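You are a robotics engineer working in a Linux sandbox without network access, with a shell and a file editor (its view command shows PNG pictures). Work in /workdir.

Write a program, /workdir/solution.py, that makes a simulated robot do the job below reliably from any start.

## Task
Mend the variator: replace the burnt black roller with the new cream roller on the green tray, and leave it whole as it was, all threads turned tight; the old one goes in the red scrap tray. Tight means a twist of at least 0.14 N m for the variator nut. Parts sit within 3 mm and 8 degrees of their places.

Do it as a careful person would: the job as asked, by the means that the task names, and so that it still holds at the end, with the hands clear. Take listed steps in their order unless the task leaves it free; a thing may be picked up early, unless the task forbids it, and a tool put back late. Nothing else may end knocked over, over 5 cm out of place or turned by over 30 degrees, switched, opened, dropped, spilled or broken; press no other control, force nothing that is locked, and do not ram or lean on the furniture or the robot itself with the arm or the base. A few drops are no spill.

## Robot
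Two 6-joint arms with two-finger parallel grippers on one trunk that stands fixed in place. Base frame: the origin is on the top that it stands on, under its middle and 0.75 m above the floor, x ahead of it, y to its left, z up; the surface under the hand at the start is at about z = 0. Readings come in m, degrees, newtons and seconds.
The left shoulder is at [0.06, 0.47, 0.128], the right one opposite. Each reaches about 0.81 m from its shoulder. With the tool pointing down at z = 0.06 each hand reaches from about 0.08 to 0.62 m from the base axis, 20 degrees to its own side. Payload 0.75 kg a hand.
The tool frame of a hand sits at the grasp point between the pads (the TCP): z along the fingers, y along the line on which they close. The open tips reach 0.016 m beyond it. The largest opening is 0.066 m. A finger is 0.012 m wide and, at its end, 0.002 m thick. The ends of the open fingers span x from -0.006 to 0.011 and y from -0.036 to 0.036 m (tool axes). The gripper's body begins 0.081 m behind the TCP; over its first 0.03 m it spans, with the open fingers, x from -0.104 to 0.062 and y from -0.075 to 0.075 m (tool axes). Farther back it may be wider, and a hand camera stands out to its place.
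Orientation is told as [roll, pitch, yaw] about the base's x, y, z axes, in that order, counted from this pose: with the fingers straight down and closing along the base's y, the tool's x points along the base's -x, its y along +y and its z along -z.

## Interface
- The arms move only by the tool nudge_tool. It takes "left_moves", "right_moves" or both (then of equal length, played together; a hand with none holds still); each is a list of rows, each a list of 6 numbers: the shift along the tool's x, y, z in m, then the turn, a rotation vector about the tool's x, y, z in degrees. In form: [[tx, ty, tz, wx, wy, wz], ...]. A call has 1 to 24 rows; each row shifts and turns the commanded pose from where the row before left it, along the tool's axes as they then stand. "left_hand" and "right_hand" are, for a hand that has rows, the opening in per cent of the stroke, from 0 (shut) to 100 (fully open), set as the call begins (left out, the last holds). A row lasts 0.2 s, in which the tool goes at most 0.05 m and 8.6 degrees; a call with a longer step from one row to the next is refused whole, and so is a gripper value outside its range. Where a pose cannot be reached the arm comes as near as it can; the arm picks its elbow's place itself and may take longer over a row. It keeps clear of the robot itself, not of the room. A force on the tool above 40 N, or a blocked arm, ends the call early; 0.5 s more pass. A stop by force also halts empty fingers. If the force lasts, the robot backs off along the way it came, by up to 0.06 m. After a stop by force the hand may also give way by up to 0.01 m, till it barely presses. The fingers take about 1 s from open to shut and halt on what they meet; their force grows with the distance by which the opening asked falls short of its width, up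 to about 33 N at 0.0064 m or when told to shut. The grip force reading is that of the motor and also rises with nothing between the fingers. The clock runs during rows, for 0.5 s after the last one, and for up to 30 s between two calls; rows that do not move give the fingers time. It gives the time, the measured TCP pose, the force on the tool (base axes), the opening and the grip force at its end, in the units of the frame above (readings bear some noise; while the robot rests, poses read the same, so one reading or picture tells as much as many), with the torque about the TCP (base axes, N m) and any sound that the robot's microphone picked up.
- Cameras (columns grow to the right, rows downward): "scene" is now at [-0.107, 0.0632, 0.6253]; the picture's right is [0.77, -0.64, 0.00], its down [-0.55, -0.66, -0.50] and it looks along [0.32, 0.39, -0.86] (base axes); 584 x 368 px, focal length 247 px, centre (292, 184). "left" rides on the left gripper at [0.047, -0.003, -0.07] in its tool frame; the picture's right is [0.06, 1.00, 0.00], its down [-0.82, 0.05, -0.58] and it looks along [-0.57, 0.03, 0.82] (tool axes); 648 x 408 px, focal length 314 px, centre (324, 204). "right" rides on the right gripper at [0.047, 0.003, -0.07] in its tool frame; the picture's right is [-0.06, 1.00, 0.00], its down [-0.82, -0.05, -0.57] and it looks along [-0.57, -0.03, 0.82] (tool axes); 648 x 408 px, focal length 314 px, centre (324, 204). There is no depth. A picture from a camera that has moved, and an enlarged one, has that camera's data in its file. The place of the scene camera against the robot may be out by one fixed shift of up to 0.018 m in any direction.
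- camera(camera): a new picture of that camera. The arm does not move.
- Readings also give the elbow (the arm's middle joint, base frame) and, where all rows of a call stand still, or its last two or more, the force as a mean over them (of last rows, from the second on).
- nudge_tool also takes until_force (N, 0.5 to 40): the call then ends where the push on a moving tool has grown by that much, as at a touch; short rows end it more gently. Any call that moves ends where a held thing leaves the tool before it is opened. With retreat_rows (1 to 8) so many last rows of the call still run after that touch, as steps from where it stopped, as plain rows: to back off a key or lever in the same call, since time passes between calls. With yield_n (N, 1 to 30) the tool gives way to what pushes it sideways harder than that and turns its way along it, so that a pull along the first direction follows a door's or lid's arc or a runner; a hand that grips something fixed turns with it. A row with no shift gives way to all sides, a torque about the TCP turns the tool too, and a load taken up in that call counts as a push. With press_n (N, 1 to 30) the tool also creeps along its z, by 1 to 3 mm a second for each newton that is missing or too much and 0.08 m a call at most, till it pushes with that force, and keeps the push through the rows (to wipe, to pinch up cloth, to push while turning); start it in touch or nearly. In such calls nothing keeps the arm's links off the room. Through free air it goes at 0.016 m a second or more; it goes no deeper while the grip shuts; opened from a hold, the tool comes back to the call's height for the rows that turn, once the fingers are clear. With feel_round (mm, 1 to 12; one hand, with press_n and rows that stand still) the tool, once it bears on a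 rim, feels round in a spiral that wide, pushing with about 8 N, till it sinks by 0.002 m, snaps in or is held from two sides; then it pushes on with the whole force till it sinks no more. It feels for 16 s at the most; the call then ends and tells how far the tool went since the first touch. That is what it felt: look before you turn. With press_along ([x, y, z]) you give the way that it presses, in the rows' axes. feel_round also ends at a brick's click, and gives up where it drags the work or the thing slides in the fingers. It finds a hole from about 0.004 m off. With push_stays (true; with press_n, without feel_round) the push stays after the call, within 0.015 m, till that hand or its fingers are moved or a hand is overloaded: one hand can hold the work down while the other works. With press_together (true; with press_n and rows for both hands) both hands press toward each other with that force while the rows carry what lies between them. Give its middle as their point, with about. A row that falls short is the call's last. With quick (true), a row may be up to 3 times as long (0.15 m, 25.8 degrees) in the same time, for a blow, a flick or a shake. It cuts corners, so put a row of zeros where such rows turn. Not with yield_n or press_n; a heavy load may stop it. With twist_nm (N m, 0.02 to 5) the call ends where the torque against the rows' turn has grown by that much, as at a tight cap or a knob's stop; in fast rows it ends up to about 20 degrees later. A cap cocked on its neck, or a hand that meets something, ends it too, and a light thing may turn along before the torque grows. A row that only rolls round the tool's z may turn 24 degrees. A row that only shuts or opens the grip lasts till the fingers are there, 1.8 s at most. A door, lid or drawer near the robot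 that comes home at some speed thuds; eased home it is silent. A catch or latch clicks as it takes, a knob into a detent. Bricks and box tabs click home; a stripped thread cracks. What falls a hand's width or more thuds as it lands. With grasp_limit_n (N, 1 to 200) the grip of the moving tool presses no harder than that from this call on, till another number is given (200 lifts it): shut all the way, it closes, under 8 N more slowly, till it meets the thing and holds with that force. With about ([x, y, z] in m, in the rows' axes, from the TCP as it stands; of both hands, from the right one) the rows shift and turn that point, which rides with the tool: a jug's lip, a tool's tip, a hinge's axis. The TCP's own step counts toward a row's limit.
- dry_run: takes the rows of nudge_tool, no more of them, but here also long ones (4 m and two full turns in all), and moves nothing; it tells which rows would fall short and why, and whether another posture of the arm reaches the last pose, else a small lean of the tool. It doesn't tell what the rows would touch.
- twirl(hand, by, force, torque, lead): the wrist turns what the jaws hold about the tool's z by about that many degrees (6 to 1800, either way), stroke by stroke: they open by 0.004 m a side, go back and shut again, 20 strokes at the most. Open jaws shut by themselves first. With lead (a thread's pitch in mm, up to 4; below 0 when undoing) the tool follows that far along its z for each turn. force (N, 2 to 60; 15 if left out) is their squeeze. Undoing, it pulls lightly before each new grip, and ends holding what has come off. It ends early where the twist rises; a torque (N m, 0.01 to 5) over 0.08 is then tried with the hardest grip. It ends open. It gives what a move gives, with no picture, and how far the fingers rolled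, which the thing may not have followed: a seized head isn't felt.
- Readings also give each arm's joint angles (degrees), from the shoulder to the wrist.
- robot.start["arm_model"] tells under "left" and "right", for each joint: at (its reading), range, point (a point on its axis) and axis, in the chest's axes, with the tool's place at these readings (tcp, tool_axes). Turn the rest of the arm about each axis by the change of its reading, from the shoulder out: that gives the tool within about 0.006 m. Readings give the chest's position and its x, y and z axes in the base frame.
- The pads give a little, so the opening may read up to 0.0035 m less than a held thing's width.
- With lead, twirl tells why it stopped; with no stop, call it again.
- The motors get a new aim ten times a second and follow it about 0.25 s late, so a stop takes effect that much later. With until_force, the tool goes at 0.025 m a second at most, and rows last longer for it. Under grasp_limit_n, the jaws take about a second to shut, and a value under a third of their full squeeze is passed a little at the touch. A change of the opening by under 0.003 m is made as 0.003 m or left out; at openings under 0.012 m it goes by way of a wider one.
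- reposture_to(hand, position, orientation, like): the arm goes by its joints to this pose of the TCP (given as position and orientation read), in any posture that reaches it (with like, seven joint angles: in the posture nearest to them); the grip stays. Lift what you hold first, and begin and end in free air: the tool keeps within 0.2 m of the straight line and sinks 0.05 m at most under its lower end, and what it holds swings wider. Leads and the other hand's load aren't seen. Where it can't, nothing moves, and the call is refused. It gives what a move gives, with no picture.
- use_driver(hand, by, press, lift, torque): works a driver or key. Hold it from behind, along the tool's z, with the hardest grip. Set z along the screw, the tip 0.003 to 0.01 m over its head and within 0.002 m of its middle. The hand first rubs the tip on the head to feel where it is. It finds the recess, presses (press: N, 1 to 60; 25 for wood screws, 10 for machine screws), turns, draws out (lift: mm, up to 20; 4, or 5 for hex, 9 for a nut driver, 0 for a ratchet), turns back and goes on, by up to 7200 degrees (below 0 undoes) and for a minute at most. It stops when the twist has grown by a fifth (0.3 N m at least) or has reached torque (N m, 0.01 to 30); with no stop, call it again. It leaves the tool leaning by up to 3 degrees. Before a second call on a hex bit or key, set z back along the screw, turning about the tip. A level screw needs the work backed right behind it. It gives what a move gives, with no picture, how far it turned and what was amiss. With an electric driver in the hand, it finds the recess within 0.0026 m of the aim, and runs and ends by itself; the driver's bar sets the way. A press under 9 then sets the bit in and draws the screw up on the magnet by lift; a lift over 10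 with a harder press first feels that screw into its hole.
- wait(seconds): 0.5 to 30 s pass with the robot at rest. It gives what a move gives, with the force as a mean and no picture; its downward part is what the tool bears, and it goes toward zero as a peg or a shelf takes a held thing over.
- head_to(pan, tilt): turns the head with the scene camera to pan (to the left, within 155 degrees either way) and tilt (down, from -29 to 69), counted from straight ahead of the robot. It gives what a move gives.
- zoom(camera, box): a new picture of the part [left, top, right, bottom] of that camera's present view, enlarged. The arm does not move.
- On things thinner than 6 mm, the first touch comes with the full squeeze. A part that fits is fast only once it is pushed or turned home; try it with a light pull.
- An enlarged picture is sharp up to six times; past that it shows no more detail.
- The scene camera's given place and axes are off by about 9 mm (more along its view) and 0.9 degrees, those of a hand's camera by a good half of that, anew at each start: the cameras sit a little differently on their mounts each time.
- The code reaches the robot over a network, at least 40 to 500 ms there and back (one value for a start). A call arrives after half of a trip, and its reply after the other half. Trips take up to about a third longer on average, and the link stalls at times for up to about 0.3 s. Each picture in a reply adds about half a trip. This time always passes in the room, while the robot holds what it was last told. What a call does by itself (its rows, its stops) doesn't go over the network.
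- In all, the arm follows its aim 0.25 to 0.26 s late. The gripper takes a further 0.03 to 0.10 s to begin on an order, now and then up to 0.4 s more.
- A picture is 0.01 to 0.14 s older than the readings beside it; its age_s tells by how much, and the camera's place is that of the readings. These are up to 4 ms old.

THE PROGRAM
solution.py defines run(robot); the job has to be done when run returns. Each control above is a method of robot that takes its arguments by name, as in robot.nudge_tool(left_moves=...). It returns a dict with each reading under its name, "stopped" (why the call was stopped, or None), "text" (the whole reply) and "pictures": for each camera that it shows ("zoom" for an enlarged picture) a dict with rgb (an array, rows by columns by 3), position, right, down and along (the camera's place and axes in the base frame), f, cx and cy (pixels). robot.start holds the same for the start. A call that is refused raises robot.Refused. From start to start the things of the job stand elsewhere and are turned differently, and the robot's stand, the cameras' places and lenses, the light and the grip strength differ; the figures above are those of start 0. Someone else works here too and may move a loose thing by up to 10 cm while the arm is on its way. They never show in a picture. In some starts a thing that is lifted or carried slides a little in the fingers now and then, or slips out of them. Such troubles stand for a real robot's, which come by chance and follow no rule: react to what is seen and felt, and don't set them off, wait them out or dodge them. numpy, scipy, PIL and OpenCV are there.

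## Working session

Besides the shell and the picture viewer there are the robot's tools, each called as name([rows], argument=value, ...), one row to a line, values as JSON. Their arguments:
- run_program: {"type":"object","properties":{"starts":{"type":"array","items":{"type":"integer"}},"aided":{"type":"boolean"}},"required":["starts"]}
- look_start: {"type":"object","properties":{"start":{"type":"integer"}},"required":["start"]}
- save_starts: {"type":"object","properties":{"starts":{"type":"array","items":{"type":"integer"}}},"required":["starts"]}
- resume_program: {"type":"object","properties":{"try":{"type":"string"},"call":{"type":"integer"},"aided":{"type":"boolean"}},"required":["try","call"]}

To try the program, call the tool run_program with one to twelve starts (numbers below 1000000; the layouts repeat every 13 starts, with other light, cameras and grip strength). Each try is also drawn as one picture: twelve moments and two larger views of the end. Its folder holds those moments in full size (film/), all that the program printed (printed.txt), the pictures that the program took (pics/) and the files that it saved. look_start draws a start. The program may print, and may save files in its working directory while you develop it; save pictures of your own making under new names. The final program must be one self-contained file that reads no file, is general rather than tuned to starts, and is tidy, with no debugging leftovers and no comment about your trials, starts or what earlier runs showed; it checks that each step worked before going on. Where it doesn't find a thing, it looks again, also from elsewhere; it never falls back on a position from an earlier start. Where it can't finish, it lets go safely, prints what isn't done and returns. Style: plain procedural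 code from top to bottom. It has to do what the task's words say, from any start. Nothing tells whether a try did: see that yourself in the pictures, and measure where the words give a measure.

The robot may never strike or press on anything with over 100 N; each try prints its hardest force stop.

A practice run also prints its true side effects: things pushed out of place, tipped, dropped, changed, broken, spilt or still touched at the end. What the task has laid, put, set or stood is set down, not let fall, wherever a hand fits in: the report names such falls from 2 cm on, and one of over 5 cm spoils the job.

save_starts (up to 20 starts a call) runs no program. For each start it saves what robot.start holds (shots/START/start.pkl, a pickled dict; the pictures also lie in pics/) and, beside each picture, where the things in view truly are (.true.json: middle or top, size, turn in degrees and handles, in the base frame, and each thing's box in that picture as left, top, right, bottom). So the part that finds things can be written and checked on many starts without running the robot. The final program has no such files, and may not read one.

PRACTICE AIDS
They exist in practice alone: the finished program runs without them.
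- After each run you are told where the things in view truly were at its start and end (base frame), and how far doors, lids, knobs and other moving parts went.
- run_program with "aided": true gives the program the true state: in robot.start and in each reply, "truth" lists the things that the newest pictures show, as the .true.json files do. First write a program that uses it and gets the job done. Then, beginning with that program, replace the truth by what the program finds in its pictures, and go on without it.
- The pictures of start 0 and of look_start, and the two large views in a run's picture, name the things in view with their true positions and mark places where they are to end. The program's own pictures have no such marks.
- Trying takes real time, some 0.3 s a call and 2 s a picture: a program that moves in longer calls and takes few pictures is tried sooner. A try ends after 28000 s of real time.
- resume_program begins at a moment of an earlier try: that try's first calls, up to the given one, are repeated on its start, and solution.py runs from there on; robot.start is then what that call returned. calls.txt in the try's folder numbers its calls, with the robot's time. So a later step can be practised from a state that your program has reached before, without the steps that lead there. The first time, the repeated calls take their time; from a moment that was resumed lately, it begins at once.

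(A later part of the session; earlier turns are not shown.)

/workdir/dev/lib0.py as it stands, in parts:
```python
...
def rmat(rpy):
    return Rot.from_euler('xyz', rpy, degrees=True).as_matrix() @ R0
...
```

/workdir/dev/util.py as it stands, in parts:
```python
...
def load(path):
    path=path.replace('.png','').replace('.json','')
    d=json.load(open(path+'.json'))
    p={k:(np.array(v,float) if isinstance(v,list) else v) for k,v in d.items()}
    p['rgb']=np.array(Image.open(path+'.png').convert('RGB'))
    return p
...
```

View /workdir/pics/m.png

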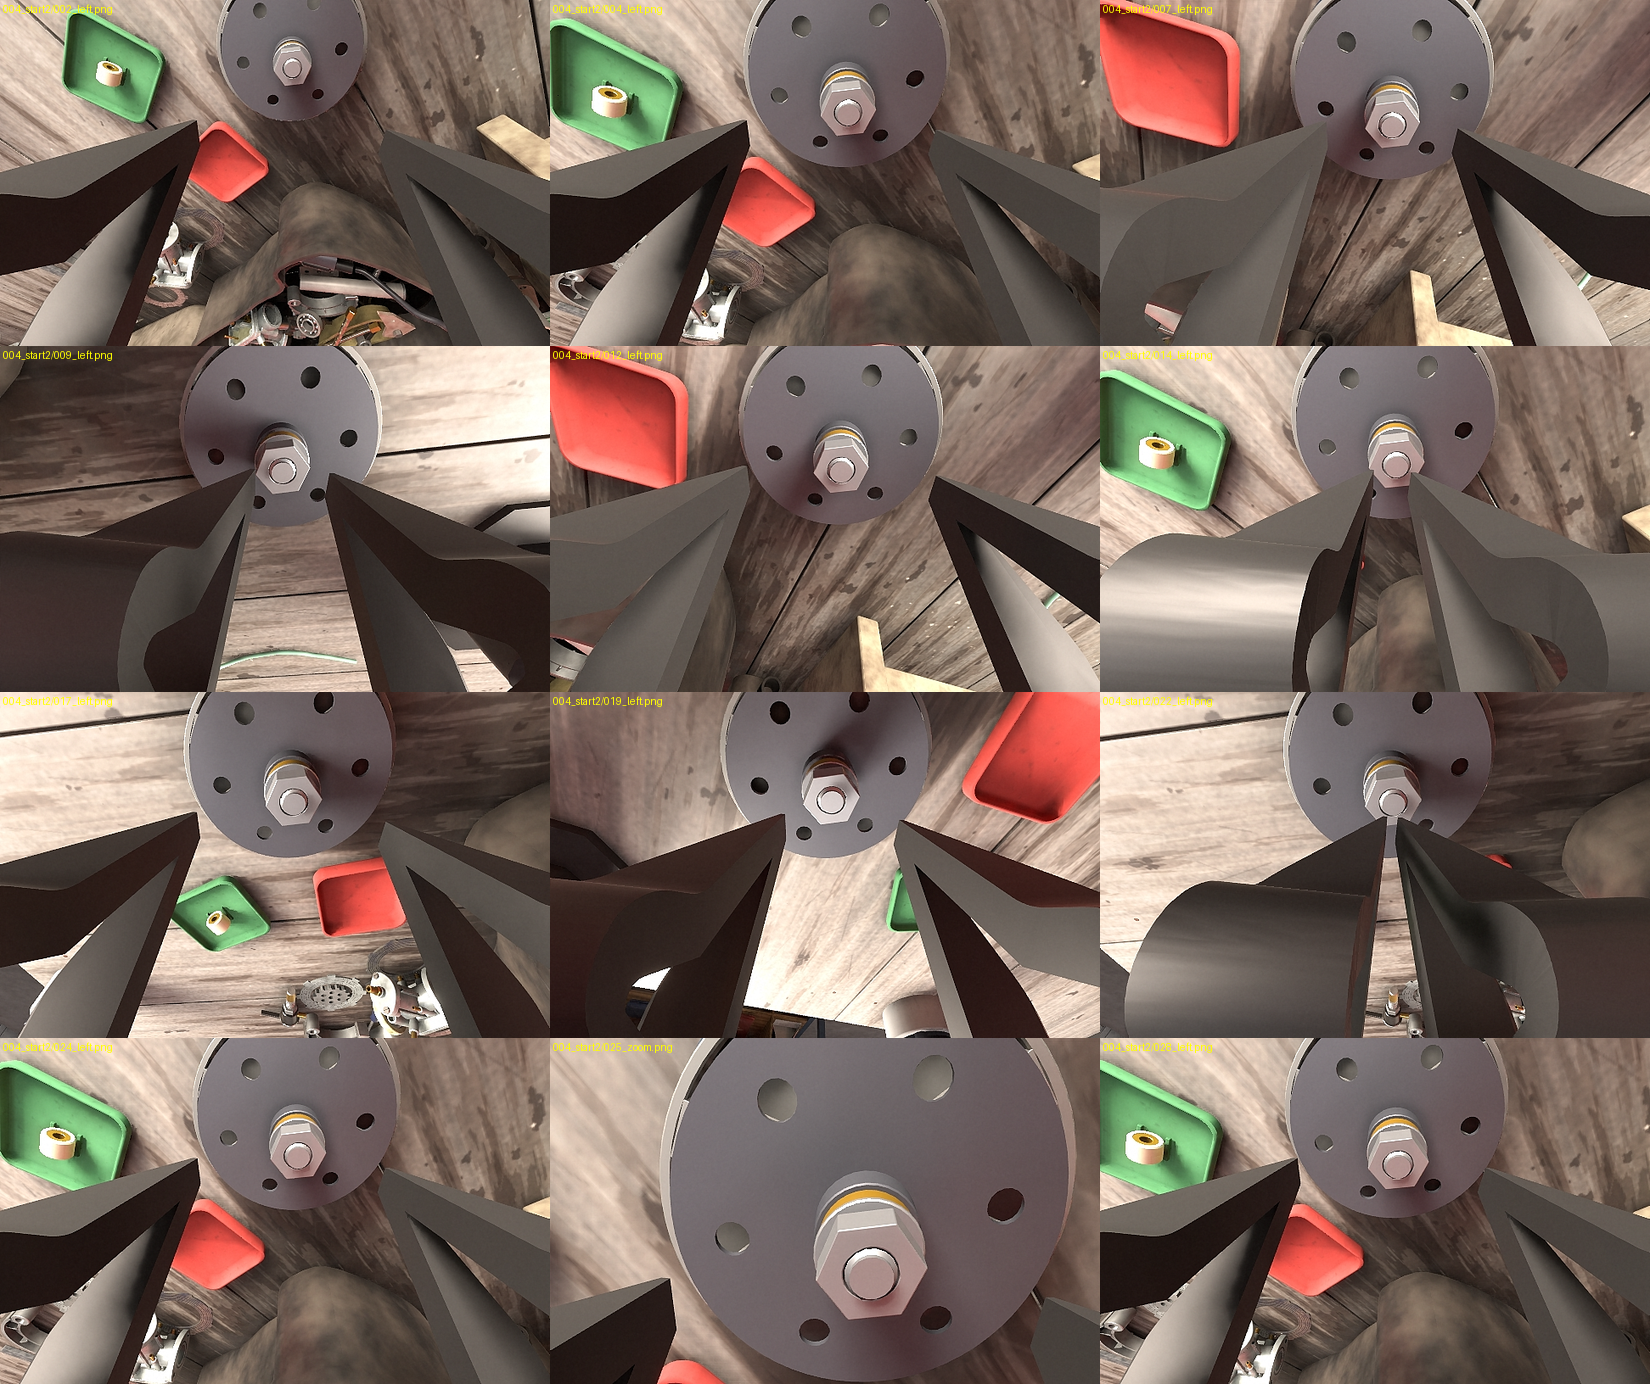

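```bash
cd /workdir; cat > dev/vis.py <<'EOF'
import numpy as np, cv2, pickle
from scipy.spatial.transform import Rotation as Rot
from scipy.optimize import least_squares
from PIL import Image
from lib0 import rmat, rpy

def pose(R, t):
    M = np.eye(4); M[:3, :3] = R; M[:3, 3] = t; return M
def delta(x):
    return pose(Rot.from_rotvec(x[3:6]).as_matrix(), x[:3])
def inv(M):
    return pose(M[:3, :3].T, -M[:3, :3].T @ M[:3, 3])
def apply(M, P):
    return P @ M[:3, :3].T + M[:3, 3]
def campose(pic):
    R = np.stack([pic['right'], pic['down'], pic['along']], 1)
    return pose(Rot.from_matrix(R).as_matrix(), pic['position'])
def pix(pic, Pc):
    return pic['f'] * Pc[..., :2] / Pc[..., 2:3] + (pic['cx'], pic['cy'])
def ring(r, z, n, c=(0, 0), a0=0, a1=2 * np.pi):
    a = a0 + (np.arange(n) + .5) / n * (a1 - a0)
    P = np.c_[c[0] + r * np.cos(a), c[1] + r * np.sin(a), np.full(n, z)]
    return np.stack([P, np.c_[-np.sin(a), np.cos(a), np.zeros(n)]], 1)
def line(a, b, n):
    a, b = np.array(a, float), np.array(b, float)
    P = a + (np.arange(n)[:, None] + .5) / n * (b - a)
    return np.stack([P, np.tile((b - a) / np.linalg.norm(b - a), (n, 1))], 1)
def image(pic):
    if 'img' not in pic:
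        pic['img'] = cv2.GaussianBlur(np.sqrt(pic['rgb'].astype(np.float32) + 8) * 20, (0, 0), 0.7)
    return pic['img']
def look(img, uv):
    uv = (uv - .5).astype(np.float32)
    return cv2.remap(img, uv[..., 0], uv[..., 1], cv2.INTER_LINEAR, borderMode=cv2.BORDER_REPLICATE)
def trace(pic, M, E):
    uv = pix(pic, apply(M, E[:, 0]))
    t = pix(pic, apply(M, E[:, 0] + 1e-4 * E[:, 1])) - uv
    t /= np.linalg.norm(t, axis=1, keepdims=True) + 1e-12
    return uv, np.c_[t[:, 1], -t[:, 0]]
def profiles(pic, uv, n, reach):
    s = np.arange(-reach - 1, reach + 1.01, 0.5)
    t = np.c_[-n[:, 1], n[:, 0]]
    pr = sum(look(image(pic), uv[:, None] + s[None, :, None] * n[:, None] + k * t[:, None]) for k in (-1.5, 0, 1.5)) / 3
    return s[1:-1], pr[:, 2:] - pr[:, :-2]
def hits(pic, uv, n, reach, sign=None):
    s, d = profiles(pic, uv, n, reach)
    g = np.linalg.norm(d, axis=2)
    if sign is not None:
        g = g * (sign[:, None] * d.sum(2) >= 0)
    peak = (g[:, 1:-1] >= g[:, :-2]) & (g[:, 1:-1] > g[:, 2:])
    sc = peak * np.minimum(g[:, 1:-1], 14 + 0.1 * g[:, 1:-1]) * np.exp(-.5 * (s[1:-1] / (0.7 * reach)) ** 2)
    k = sc.argmax(1) + 1; i = np.arange(len(k))
    a, b, c = g[i, k - 1], g[i, k], g[i, k + 1]
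    off = s[k] + 0.25 * (a - c) / np.minimum(a - 2 * b + c, -1e-6)
    h, w = pic['rgb'].shape[:2]
    ok = (sc.max(1) > 0) & (uv > 3).all(1) & (uv < (w - 3, h - 3)).all(1)
    return uv + np.clip(off, -reach, reach)[:, None] * n, np.where(ok, np.clip((b - 2.5) / 8, 0, 1), 0)
def draw(pic, uvs, scale=1, cols=((0,255,0),(255,0,0),(0,255,255),(255,255,0))):
    im = cv2.resize(pic['rgb'], None, fx=scale, fy=scale, interpolation=cv2.INTER_CUBIC)
    for k, uv in enumerate(uvs):
        for u, v in uv:
            if abs(u) < 3000 and abs(v) < 3000:
                cv2.circle(im, (int(round(u * scale * 16 - 8)), int(round(v * scale * 16 - 8))), 10, cols[k % len(cols)], -1, cv2.LINE_AA, 4)
    return im
def sheet(ims, cols, out='pics/m.png', scale=1):
    h = max(i.shape[0] for i in ims); w = max(i.shape[1] for i in ims)
    rows = (len(ims) + cols - 1) // cols
    M = np.zeros((h * rows, w * cols, 3), np.uint8)
    for k, i in enumerate(ims): M[k // cols * h:k // cols * h + i.shape[0], k % cols * w:k % cols * w + i.shape[1]] = i
    if scale != 1: M = cv2.resize(M, None, fx=scale, fy=scale, interpolation=cv2.INTER_AREA)
    Image.fromarray(M).save(out)
def shift_search(pic, uv, n, rng, step=1.0, wt=None):
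    img = image(pic)
    gx = cv2.Sobel(img, cv2.CV_32F, 1, 0) / 8; gy = cv2.Sobel(img, cv2.CV_32F, 0, 1) / 8
    s = np.arange(-rng, rng + .1, step)
    D = np.stack(np.meshgrid(s, s), -1).reshape(-1, 2)
    Q = uv[None] + D[:, None]
    g = np.linalg.norm(look(gx, Q) * n[None, :, :1] + look(gy, Q) * n[None, :, 1:], axis=2)
    h, w = img.shape[:2]
    ok = (Q > 1).all(2) & (Q < (w - 1, h - 1)).all(2)
    sc = (np.minimum(g, 10) * ok * (1 if wt is None else wt)).mean(1)
    return D[sc.argmax()], sc.max()
EOF
cat > dev/t1.py <<'EOF'
import sys; sys.path.insert(0,'dev')
from vis import *
def plate(g):
    zt, Rh, rh, ph, rs, zs = g
    E=[ring(0.054, zt, 120)]+[ring(rh, zt, 16, (Rh*np.cos(ph+k*np.pi/3), Rh*np.sin(ph+k*np.pi/3))) for k in range(6)]
    E.append(ring(rs, zs, 24))
    return np.concatenate(E)
g=[0.053,0.040,0.004,0,0.0062,0.087]
ims=[]
for s in (0,1,2,3):
    d=pickle.load(open(f'runs/004_start{s}/log.pkl','rb'))
    v=d['truth'][0]
    W=pose(Rot.from_euler('z',v['yaw'],degrees=True).as_matrix(),[*v['centre'][:2],0])
    L=[l for l in d['log'] if l['tag']=='z2'][0]
    pic=L['pic']; M=inv(campose(pic))@W
    E=plate(g); uv,n=trace(pic,M,E[:120]); D,sc=shift_search(pic,uv,n,60,2)
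    uv,n=trace(pic,M,E)
    ims.append(draw(pic,[uv+D]))
sheet(ims,2)
EOF
python3 dev/t1.py
```

```text
(no output)
```

View /workdir/pics/m.png

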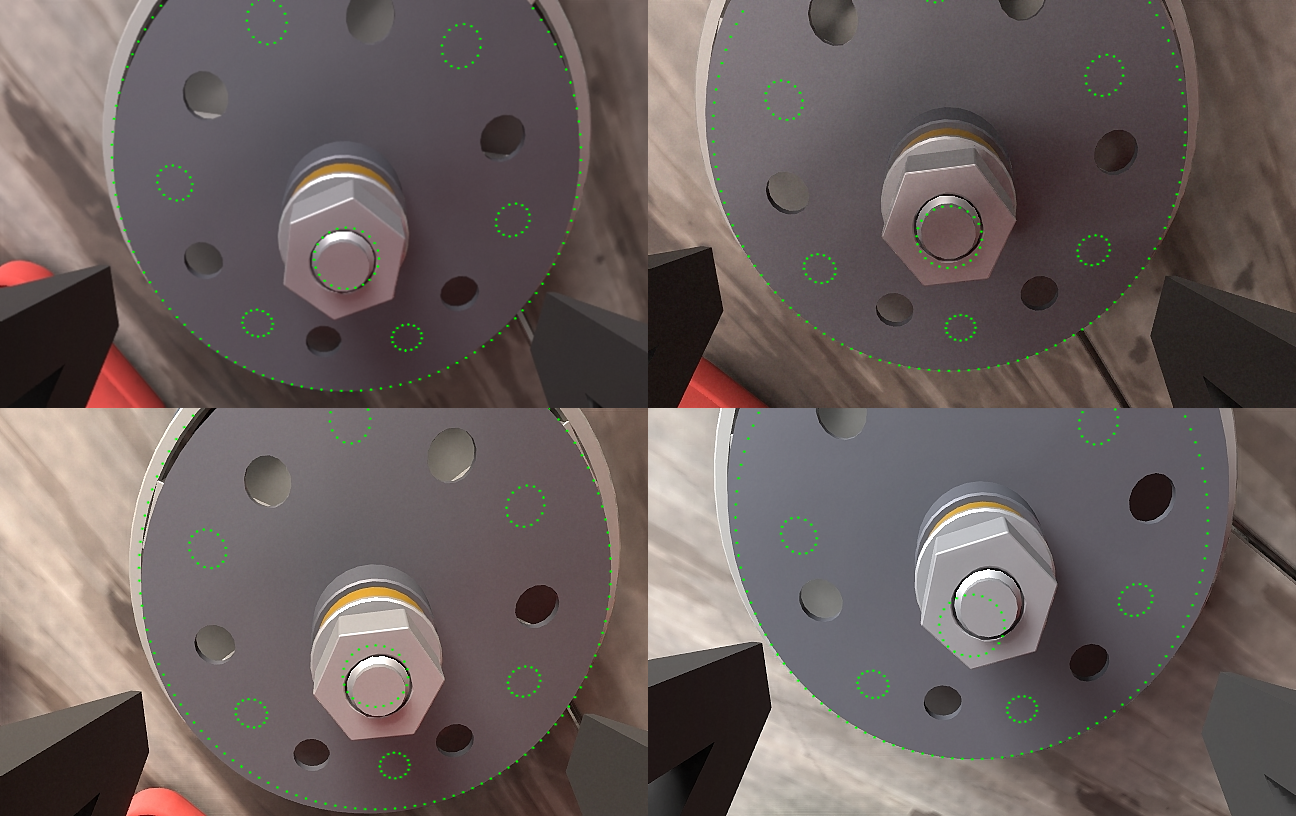

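```bash
cd /workdir; cat > dev/t2.py <<'EOF'
import sys; sys.path.insert(0,'dev')
from vis import *
def hexagon(af,z,n,ph=0):
    R=af/np.sqrt(3); a=ph+np.pi/6+np.arange(7)*np.pi/3
    C=np.c_[R*np.cos(a),R*np.sin(a),np.full(7,z)]
    return np.concatenate([line(C[i]*.9+C[i+1]*.1,C[i]*.1+C[i+1]*.9,n) for i in range(6)])
def plate(g):
    Rh, rh, af, zn, rs = g
    zt=0.052
    E=[ring(0.054, zt, 120)]+[ring(rh, zt, 16, (Rh*np.cos(np.pi/6+k*np.pi/3), Rh*np.sin(np.pi/6+k*np.pi/3))) for k in range(6)]
    E.append(hexagon(af,zn,8))
    return np.concatenate(E)
def refine(pic,M,E,reaches,pivot):
    Pv=pose(np.eye(3),pivot)
    M0=M
    x=np.zeros(6)
    for reach in reaches:
        uv,n=trace(pic,M,E); q,w=hits(pic,uv,n,reach)
        def res(x):
            Mx=M0@Pv@delta(x)@inv(Pv)
            return np.r_[w*((pix(pic,apply(Mx,E[:,0]))-q)*n).sum(1), x[:3]/0.02, x[3:]/0.1]
        x=least_squares(res,x,loss='cauchy',f_scale=max(0.4,reach/5),x_scale=[1,1,1,20,20,20]).x
        M=M0@Pv@delta(x)@inv(Pv)
    r=res(x)[:-6]
    return M,q,n,w,r
if __name__=='__main__':
    g=np.array([0.040,0.0042,0.022,0.087,0.0062])
    data=[]
    for s in (0,1,2,3,4,8):
        d=pickle.load(open(f'runs/004_start{s}/log.pkl','rb'))
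        v=d['truth'][0]
        W=pose(Rot.from_euler('z',v['yaw'],degrees=True).as_matrix(),[*v['centre'][:2],0])
        for L in d['log']:
            pic=L['pic']; M=inv(campose(pic))@W
            z=pic['f']/314.4
            E=plate(g); uv,n=trace(pic,M,E); D,sc=shift_search(pic,uv,n,30*z,1.5*z)
            c=apply(M,np.array([0,0,.06])); M=pose(np.eye(3),[*(D*c[2]/pic['f']),0])@M
            M,q,n,w,r=refine(pic,M,E,np.array([8,6,4,3,2,2])*z,[0,0,.06])
            data.append(dict(s=s,L=L,M=M,W=W))
    for it in range(3):
        # geometry step with poses eliminated
        A=np.zeros((5,5)); b=np.zeros(5)
        for D in data:
            pic=D['L']['pic']; z=pic['f']/314.4
            D['M'],q,n,w,r=refine(pic,D['M'],plate(g),np.array([2,2])*z,[0,0,.06])
            f=lambda x:w*((pix(pic,apply(D['M']@delta(x[:6]),plate(g+x[6:])[:,0]))-q)*n).sum(1)
            r0=f(np.zeros(11)); J=np.stack([(f(np.eye(11)[k]*1e-5)-r0)/1e-5 for k in range(11)],1)
            ww=1/(1+(r0/.4)**2); H=J.T@(J*ww[:,None]); gg=J.T@(r0*ww)
            K=H[6:,:6]@np.linalg.inv(H[:6,:6]); A+=H[6:,6:]-K@H[:6,6:]; b+=gg[6:]-K@gg[:6]
            D['in']=np.mean((np.abs(r)<.5*z)[w>.3]); D['med']=np.median(np.abs(r[w>.3]))
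        g=g-np.linalg.solve(A+np.eye(5)*1e3,b); print(g)
    for D in data:
        C=D['W']@inv(D['M']); Cr=campose(D['L']['pic']); r=D['L']['r']
        T=pose(rmat(r['left_orientation']),r['left_position']); Tt=C@inv(Cr)@T
        print(D['s'],'%-8s'%D['L']['tag'],'%.2f %.2f'%(D['in'],D['med']),np.round((Tt[:3,3]-T[:3,3])*1000,1),np.round(Rot.from_matrix(Tt[:3,:3]@T[:3,:3].T).as_rotvec(degrees=True),1))
    pickle.dump(data,open('dev/data4.pkl','wb'))
    sheet([draw(D['L']['pic'],[trace(D['L']['pic'],D['M'],plate(g))[0]]) for D in data if D['L']['tag']=='z2'],2)
EOF
time python3 dev/t2.py
```

```text
[0.03968023 0.00414949 0.02188284 0.087075   0.0062    ]
[0.03936641 0.00412674 0.0218122  0.08720641 0.0062    ]
[0.03909676 0.00413811 0.02177053 0.08730691 0.0062    ]
0 high     0.57 0.38 [ 0.6 -4.2  1.6] [-1.9  0.6  0.4]
0 yaw0     0.72 0.24 [-0.3 -3.1  2. ] [-2.   0.3  0.8]
0 yaw60    0.66 0.26 [-0.2 -2.   2.1] [-1.8  0.1  1. ]
0 yaw120   0.59 0.35 [-0.6 -1.   0.6] [-1.   0.4  0.1]
0 yaw60    0.66 0.28 [-0.1 -1.8  2.2] [-1.8  0.1  0.9]
0 yaw0     0.67 0.24 [-0.7 -3.2  2. ] [-2.   0.3  0.7]
0 yaw-60   0.77 0.12 [-1.8 -3.2  2. ] [-2.   0.5  0.8]
0 yaw-120  0.72 0.20 [-2.2 -2.2  2.5] [-1.8  0.4  0.8]
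0 yaw-60   0.71 0.14 [-1.8 -3.1  2. ] [-2.   0.5  0.9]
0 yaw0     0.70 0.25 [-0.6 -2.9  2. ] [-2.   0.3  0.9]
0 z2       0.80 0.25 [-0.8 -2.8  1.9] [-2.1  0.1  0.7]
0 low      0.70 0.20 [-0.8 -3.2  2. ] [-2.   0.3  0.8]
0 high2    0.59 0.38 [ 0.5 -3.8  1.7] [-2.   0.6  0.6]
1 high     0.78 0.15 [ 6.7 -0.6  1.6] [ 0.4 -1.6 -2.2]
1 yaw0     0.75 0.17 [ 6.8 -1.   1.2] [ 0.3 -1.4 -2.7]
1 yaw60    0.70 0.23 [2.2 3.2 1.1] [-0.2 -1.1 -2.4]
1 yaw120   0.71 0.19 [-3.8  1.7  0.7] [-0.8 -1.4 -2.5]
1 yaw60    0.68 0.24 [2.4 3.2 1. ] [-0.2 -1.1 -2.3]
1 yaw0     0.68 0.29 [ 7.2 -0.9  0.8] [ 0.1 -1.3 -2.9]
1 yaw-60   0.69 0.30 [ 5.  -7.1  1.3] [ 0.3 -2.1 -2.1]
1 yaw-120  0.64 0.27 [-1.  -8.7  1.2] [-0.3 -2.4 -2.8]
1 yaw-60   0.71 0.35 [  8.1 -11.    0.6] [ 2.5 -0.3 -2. ]
1 yaw0     0.72 0.20 [ 6.8 -1.   1.2] [ 0.3 -1.4 -2.6]
1 z2       0.80 0.30 [ 6.6 -1.1  1.3] [ 0.3 -1.4 -2.8]
1 low      0.75 0.16 [ 6.7 -1.4  1. ] [ 0.3 -1.4 -2.7]
1 high2    0.71 0.19 [ 6.7 -0.7  1.5] [ 0.4 -1.6 -2.2]
2 high     0.65 0.31 [-6.  -7.8  0.2] [-1.7  1.3 -0.7]
2 yaw0     0.66 0.23 [-7.5 -7.3 -0.1] [-1.8  0.6 -0.2]
2 yaw60    0.66 0.23 [-1.2 -8.2  0.3] [-2.6  1.3 -0.5]
2 yaw120   0.72 0.19 [ 2.8 -3.8  0.2] [-3.2  0.8 -0.6]
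2 yaw60    0.73 0.19 [-0.8 -8.   0. ] [-2.6  1.3 -0.5]
2 yaw0     0.62 0.30 [-7.7 -7.4 -0.2] [-1.8  0.5 -0.9]
2 yaw-60   0.73 0.18 [-8.7 -2.  -0.1] [-1.6  0.3 -0.9]
2 yaw-120  0.68 0.26 [-5.2  2.6 -0.2] [-2.2 -0.3 -0.5]
2 yaw-60   0.73 0.16 [-8.5 -2.1 -0.3] [-1.6  0.3 -0.9]
2 yaw0     0.67 0.24 [-7.6 -7.5 -0.1] [-1.7  0.6 -0.2]
2 z2       0.68 0.31 [-7.5 -7.4 -0.1] [-1.8  0.6 -0.4]
2 low      0.65 0.26 [-7.3 -7.5 -0.2] [-1.7  0.5 -0.3]
2 high2    0.64 0.29 [-6.6 -8.1  0.3] [-1.7  1.2 -0.8]
3 high     0.70 0.21 [  3.2 -12.5  -0.2] [-1.3 -2.4  3.8]
3 yaw0     0.52 0.49 [ 8.1 -6.7  0.9] [-4.5  1.5  1.3]
3 yaw60    0.75 0.13 [ 7.5 -8.8  0.7] [-1.2 -2.5  3.4]
3 yaw120   0.73 0.17 [ 6.3 -2.3  0.5] [-1.  -2.7  3.4]
3 yaw60    0.68 0.20 [ 6.4 -8.6  0.7] [-1.3 -3.   3.1]
3 yaw0     0.62 0.37 [ 5.5 -9.6  1. ] [-3.  -0.1  1.9]
3 yaw-60   0.72 0.26 [ 0.7 -5.   0.7] [-3.8  0.9 -1.2]
3 yaw-120  0.62 0.25 [-5.4 -4.9  0.2] [-0.3 -2.4  2.8]
3 yaw-60   0.61 0.38 [ 1.2 -4.8  0.6] [-4.   1.2  0.3]
3 yaw0     0.50 0.50 [ 8.1 -6.9  0.7] [-4.5  1.5  1.2]
3 z2       0.60 0.83 [ 8.1 -6.5  1.2] [-4.5  1.5  1.5]
3 low      0.53 0.48 [ 6.9 -7.5  1.4] [-4.3  1.5  1.3]
3 high2    0.64 0.27 [  3.1 -12.5  -0.1] [-1.2 -2.4  3.4]
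4 high     0.63 0.25 [-3.3 -1.   1.6] [ 1.  -1.3  0.2]
4 yaw0     0.68 0.26 [-3.8 -0.5  1.5] [ 1.1 -1.3 -0.1]
4 yaw60    0.71 0.19 [-1.5 -5.3  1.4] [ 0.6 -1.4 -0.1]
4 yaw120   0.67 0.22 [ 4.3 -5.6  1.5] [ 0.5 -1.7 -0. ]
4 yaw60    0.69 0.17 [-1.3 -5.2  1.5] [ 0.6 -1.4  0.1]
4 yaw0     0.73 0.23 [-3.6 -0.4  1.3] [ 1.1 -1.2 -0.1]
4 yaw-60   0.72 0.21 [-0.9  4.6  1.5] [ 1.2 -1.6 -0.2]
4 yaw-120  0.71 0.24 [4.8 4.  1.8] [ 1.2 -1.8 -0.2]
4 yaw-60   0.70 0.24 [-0.7  4.4  1.7] [ 1.3 -1.5  0.4]
4 yaw0     0.64 0.28 [-3.8 -0.3  1.3] [ 1.  -1.4 -0.2]
4 z2       0.74 0.26 [-3.7 -0.2  1.3] [ 1.  -1.3 -0.4]
4 low      0.59 0.30 [-4.1 -0.2  1.7] [ 1.  -1.3 -0.3]
4 high2    0.65 0.30 [-3.5 -0.5  1.2] [ 1.  -1.4  0.1]
8 high     0.59 0.31 [-4.5  0.8  3.1] [-0.7  0.6 -2.5]
8 yaw0     0.66 0.24 [-3.9  1.9  2.8] [-1.   0.8 -2.2]
8 yaw60    0.60 0.38 [-2.7 -3.2 -3.1] [0.9 1.3 0.2]
8 yaw120   0.63 0.32 [-8.4 -4.7 -2.3] [ 1.4 -0.7  0.3]
8 yaw60    0.56 0.35 [-2.8 -3.1 -3.1] [0.8 1.2 0.3]
8 yaw0     0.72 0.24 [-3.6  1.6  2.9] [-0.8  1.  -2.6]
8 yaw-60   0.70 0.21 [-0.5 -0.8  3.1] [-1.3  0.5 -1.9]
8 yaw-120  0.65 0.24 [-0.9 -5.3  3. ] [-1.8  0.7 -2.1]
8 yaw-60   0.69 0.21 [-0.3 -0.9  2.9] [-1.3  0.5 -2. ]
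8 yaw0     0.66 0.30 [-4.   1.8  3. ] [-1.   0.8 -1.9]
8 z2       0.76 0.29 [-4.   1.8  3.1] [-0.9  0.8 -2.3]
8 low      0.69 0.24 [-3.6  1.8  3. ] [-0.9  0.9 -1.8]
8 high2    0.58 0.35 [-4.7  1.1  3.1] [-0.8  0.6 -2.5]
real	0m13.684s
user	0m11.575s
sys	0m1.630s
```

View /workdir/pics/m.png

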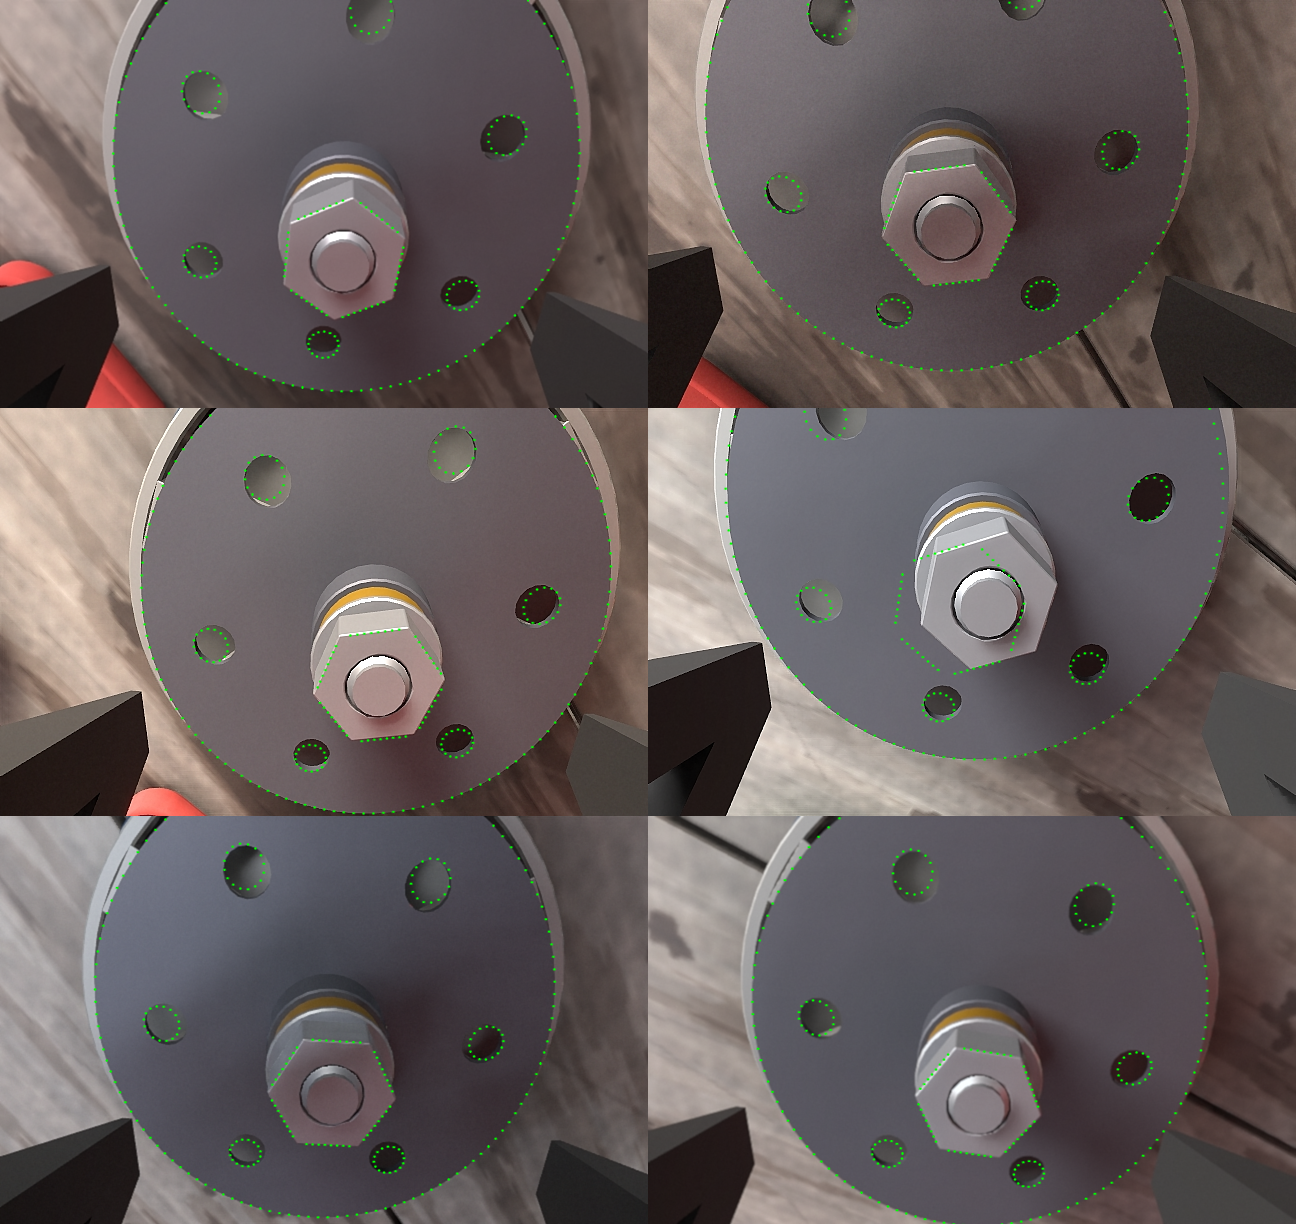

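```bash
cd /workdir; python3 - <<'EOF'
import re
s=open('dev/t2.py').read()
s=s.replace("g=np.array([0.040,0.0042,0.022,0.087,0.0062])","g=np.array([0.0385,0.0045,0.022,0.087,0.0062])")
s=s.replace("""            M,q,n,w,r=refine(pic,M,E,np.array([8,6,4,3,2,2])*z,[0,0,.06])
""","""            best=None
            for dx in ([0,0,0],[.06,0,0],[-.06,0,0],[0,.06,0],[0,-.06,0]):
                Pv=pose(np.eye(3),[0,0,.052])
                Mk,q,n,w,r=refine(pic,M@Pv@delta(np.r_[0,0,0,dx])@inv(Pv),E,np.array([8,6,4,3,2,2])*z,[0,0,.06])
                sc=(w*(np.abs(r)<.6*z)).sum()
                if best is None or sc>best[0]: best=(sc,Mk)
            M=best[1]
""").replace("range(3):\n        # geo","range(5):\n        # geo").replace("        print(D['s'],'%-8s'","        if D['s'] in (3,8): print(D['s'],'%-8s'")
open('dev/t2.py','w').write(s)
EOF
time python3 dev/t2.py; python3 - <<'EOF'
import sys; sys.path.insert(0,'/workdir/dev')
from vis import *
d=pickle.load(open('/workdir/runs/004_start3/log.pkl','rb'))
ims=[cv2.resize(np.clip((L['pic']['rgb']/255.)**.6*255,0,255).astype(np.uint8),None,fx=1.3,fy=1.3) for L in [d['log'][i] for i in (3,6,7,8)]]
print([d['log'][i]['r2'].get('left_gripper_width') for i in (3,6,7,8)], d['log'][3]['r2'].keys())
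sheet(ims,2,'/workdir/pics/m.png')
EOF
```

```text
[0.03827379 0.00458486 0.02191603 0.08699194 0.0062    ]
[0.03814522 0.00464965 0.02189815 0.08688204 0.0062    ]
[0.03808271 0.00469007 0.02190383 0.08675484 0.0062    ]
[0.03805506 0.00471653 0.02191703 0.08663808 0.0062    ]
[0.03804302 0.00473492 0.0219316  0.08654544 0.0062    ]
3 high     0.85 0.15 [  3.  -12.4   0.1] [-1.3 -2.4  3.7]
3 yaw0     0.90 0.14 [  2.2 -12.8   0.5] [-1.2 -2.2  3.1]
3 yaw60    0.86 0.13 [ 7.2 -8.9  0.7] [-1.1 -2.7  3.2]
3 yaw120   0.82 0.11 [ 6.1 -2.7  0.5] [-0.8 -2.8  3.2]
3 yaw60    0.86 0.11 [ 7.1 -8.8  0.6] [-1.2 -2.7  3.2]
3 yaw0     0.68 0.35 [  6.1 -13.9   0.4] [-0.7  0.1  2. ]
3 yaw-60   0.94 0.17 [ -4.1 -10.9   0.2] [-0.8 -2.   3.1]
3 yaw-120  0.89 0.16 [-5.1 -4.9  0.2] [-0.3 -2.3  3.1]
3 yaw-60   0.70 0.34 [ -2.5 -14.5  -0. ] [ 1.4 -1.2  3.2]
3 yaw0     0.87 0.14 [  2.3 -13.    0.4] [-1.2 -2.2  3.1]
3 z2       0.88 0.31 [  2.2 -13.    0.4] [-1.2 -2.2  2.9]
3 low      0.85 0.13 [  1.9 -12.9   0.5] [-1.2 -2.1  3. ]
3 high2    0.80 0.19 [  3.  -12.3   0. ] [-1.3 -2.5  3.6]
8 high     0.69 0.23 [-4.6  1.2  2.9] [-0.9  0.5 -2.3]
8 yaw0     0.85 0.25 [-4.1  2.3  2.8] [-1.1  0.7 -2. ]
8 yaw60    0.70 0.28 [-8.2  0.2  2.8] [-1.   1.2 -2.1]
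8 yaw120   0.60 0.38 [-8.7 -5.1 -2.4] [ 1.6 -0.9  0.7]
8 yaw60    0.72 0.27 [-8.3  0.1  2.7] [-1.   1.1 -2.1]
8 yaw0     0.77 0.24 [-3.9  1.9  2.8] [-0.9  0.9 -2. ]
8 yaw-60   0.74 0.22 [-0.3 -0.5  3. ] [-1.5  0.6 -2. ]
8 yaw-120  0.68 0.27 [-0.6 -5.3  2.9] [-1.8  0.8 -1.9]
8 yaw-60   0.74 0.29 [-0.1 -0.6  2.8] [-1.4  0.6 -2. ]
8 yaw0     0.78 0.26 [-4.2  2.2  3. ] [-1.1  0.7 -2. ]
8 z2       0.90 0.16 [-4.2  2.2  3. ] [-1.1  0.7 -2.1]
8 low      0.85 0.22 [-3.9  2.2  3. ] [-1.1  0.7 -1.9]
8 high2    0.68 0.24 [-4.7  1.5  2.8] [-0.9  0.6 -2.4]
[None, None, None, None] dict_keys(['stopped', 'text', 'taken', 'truth'])
real	0m22.173s
user	0m21.170s
sys	0m1.083s
```

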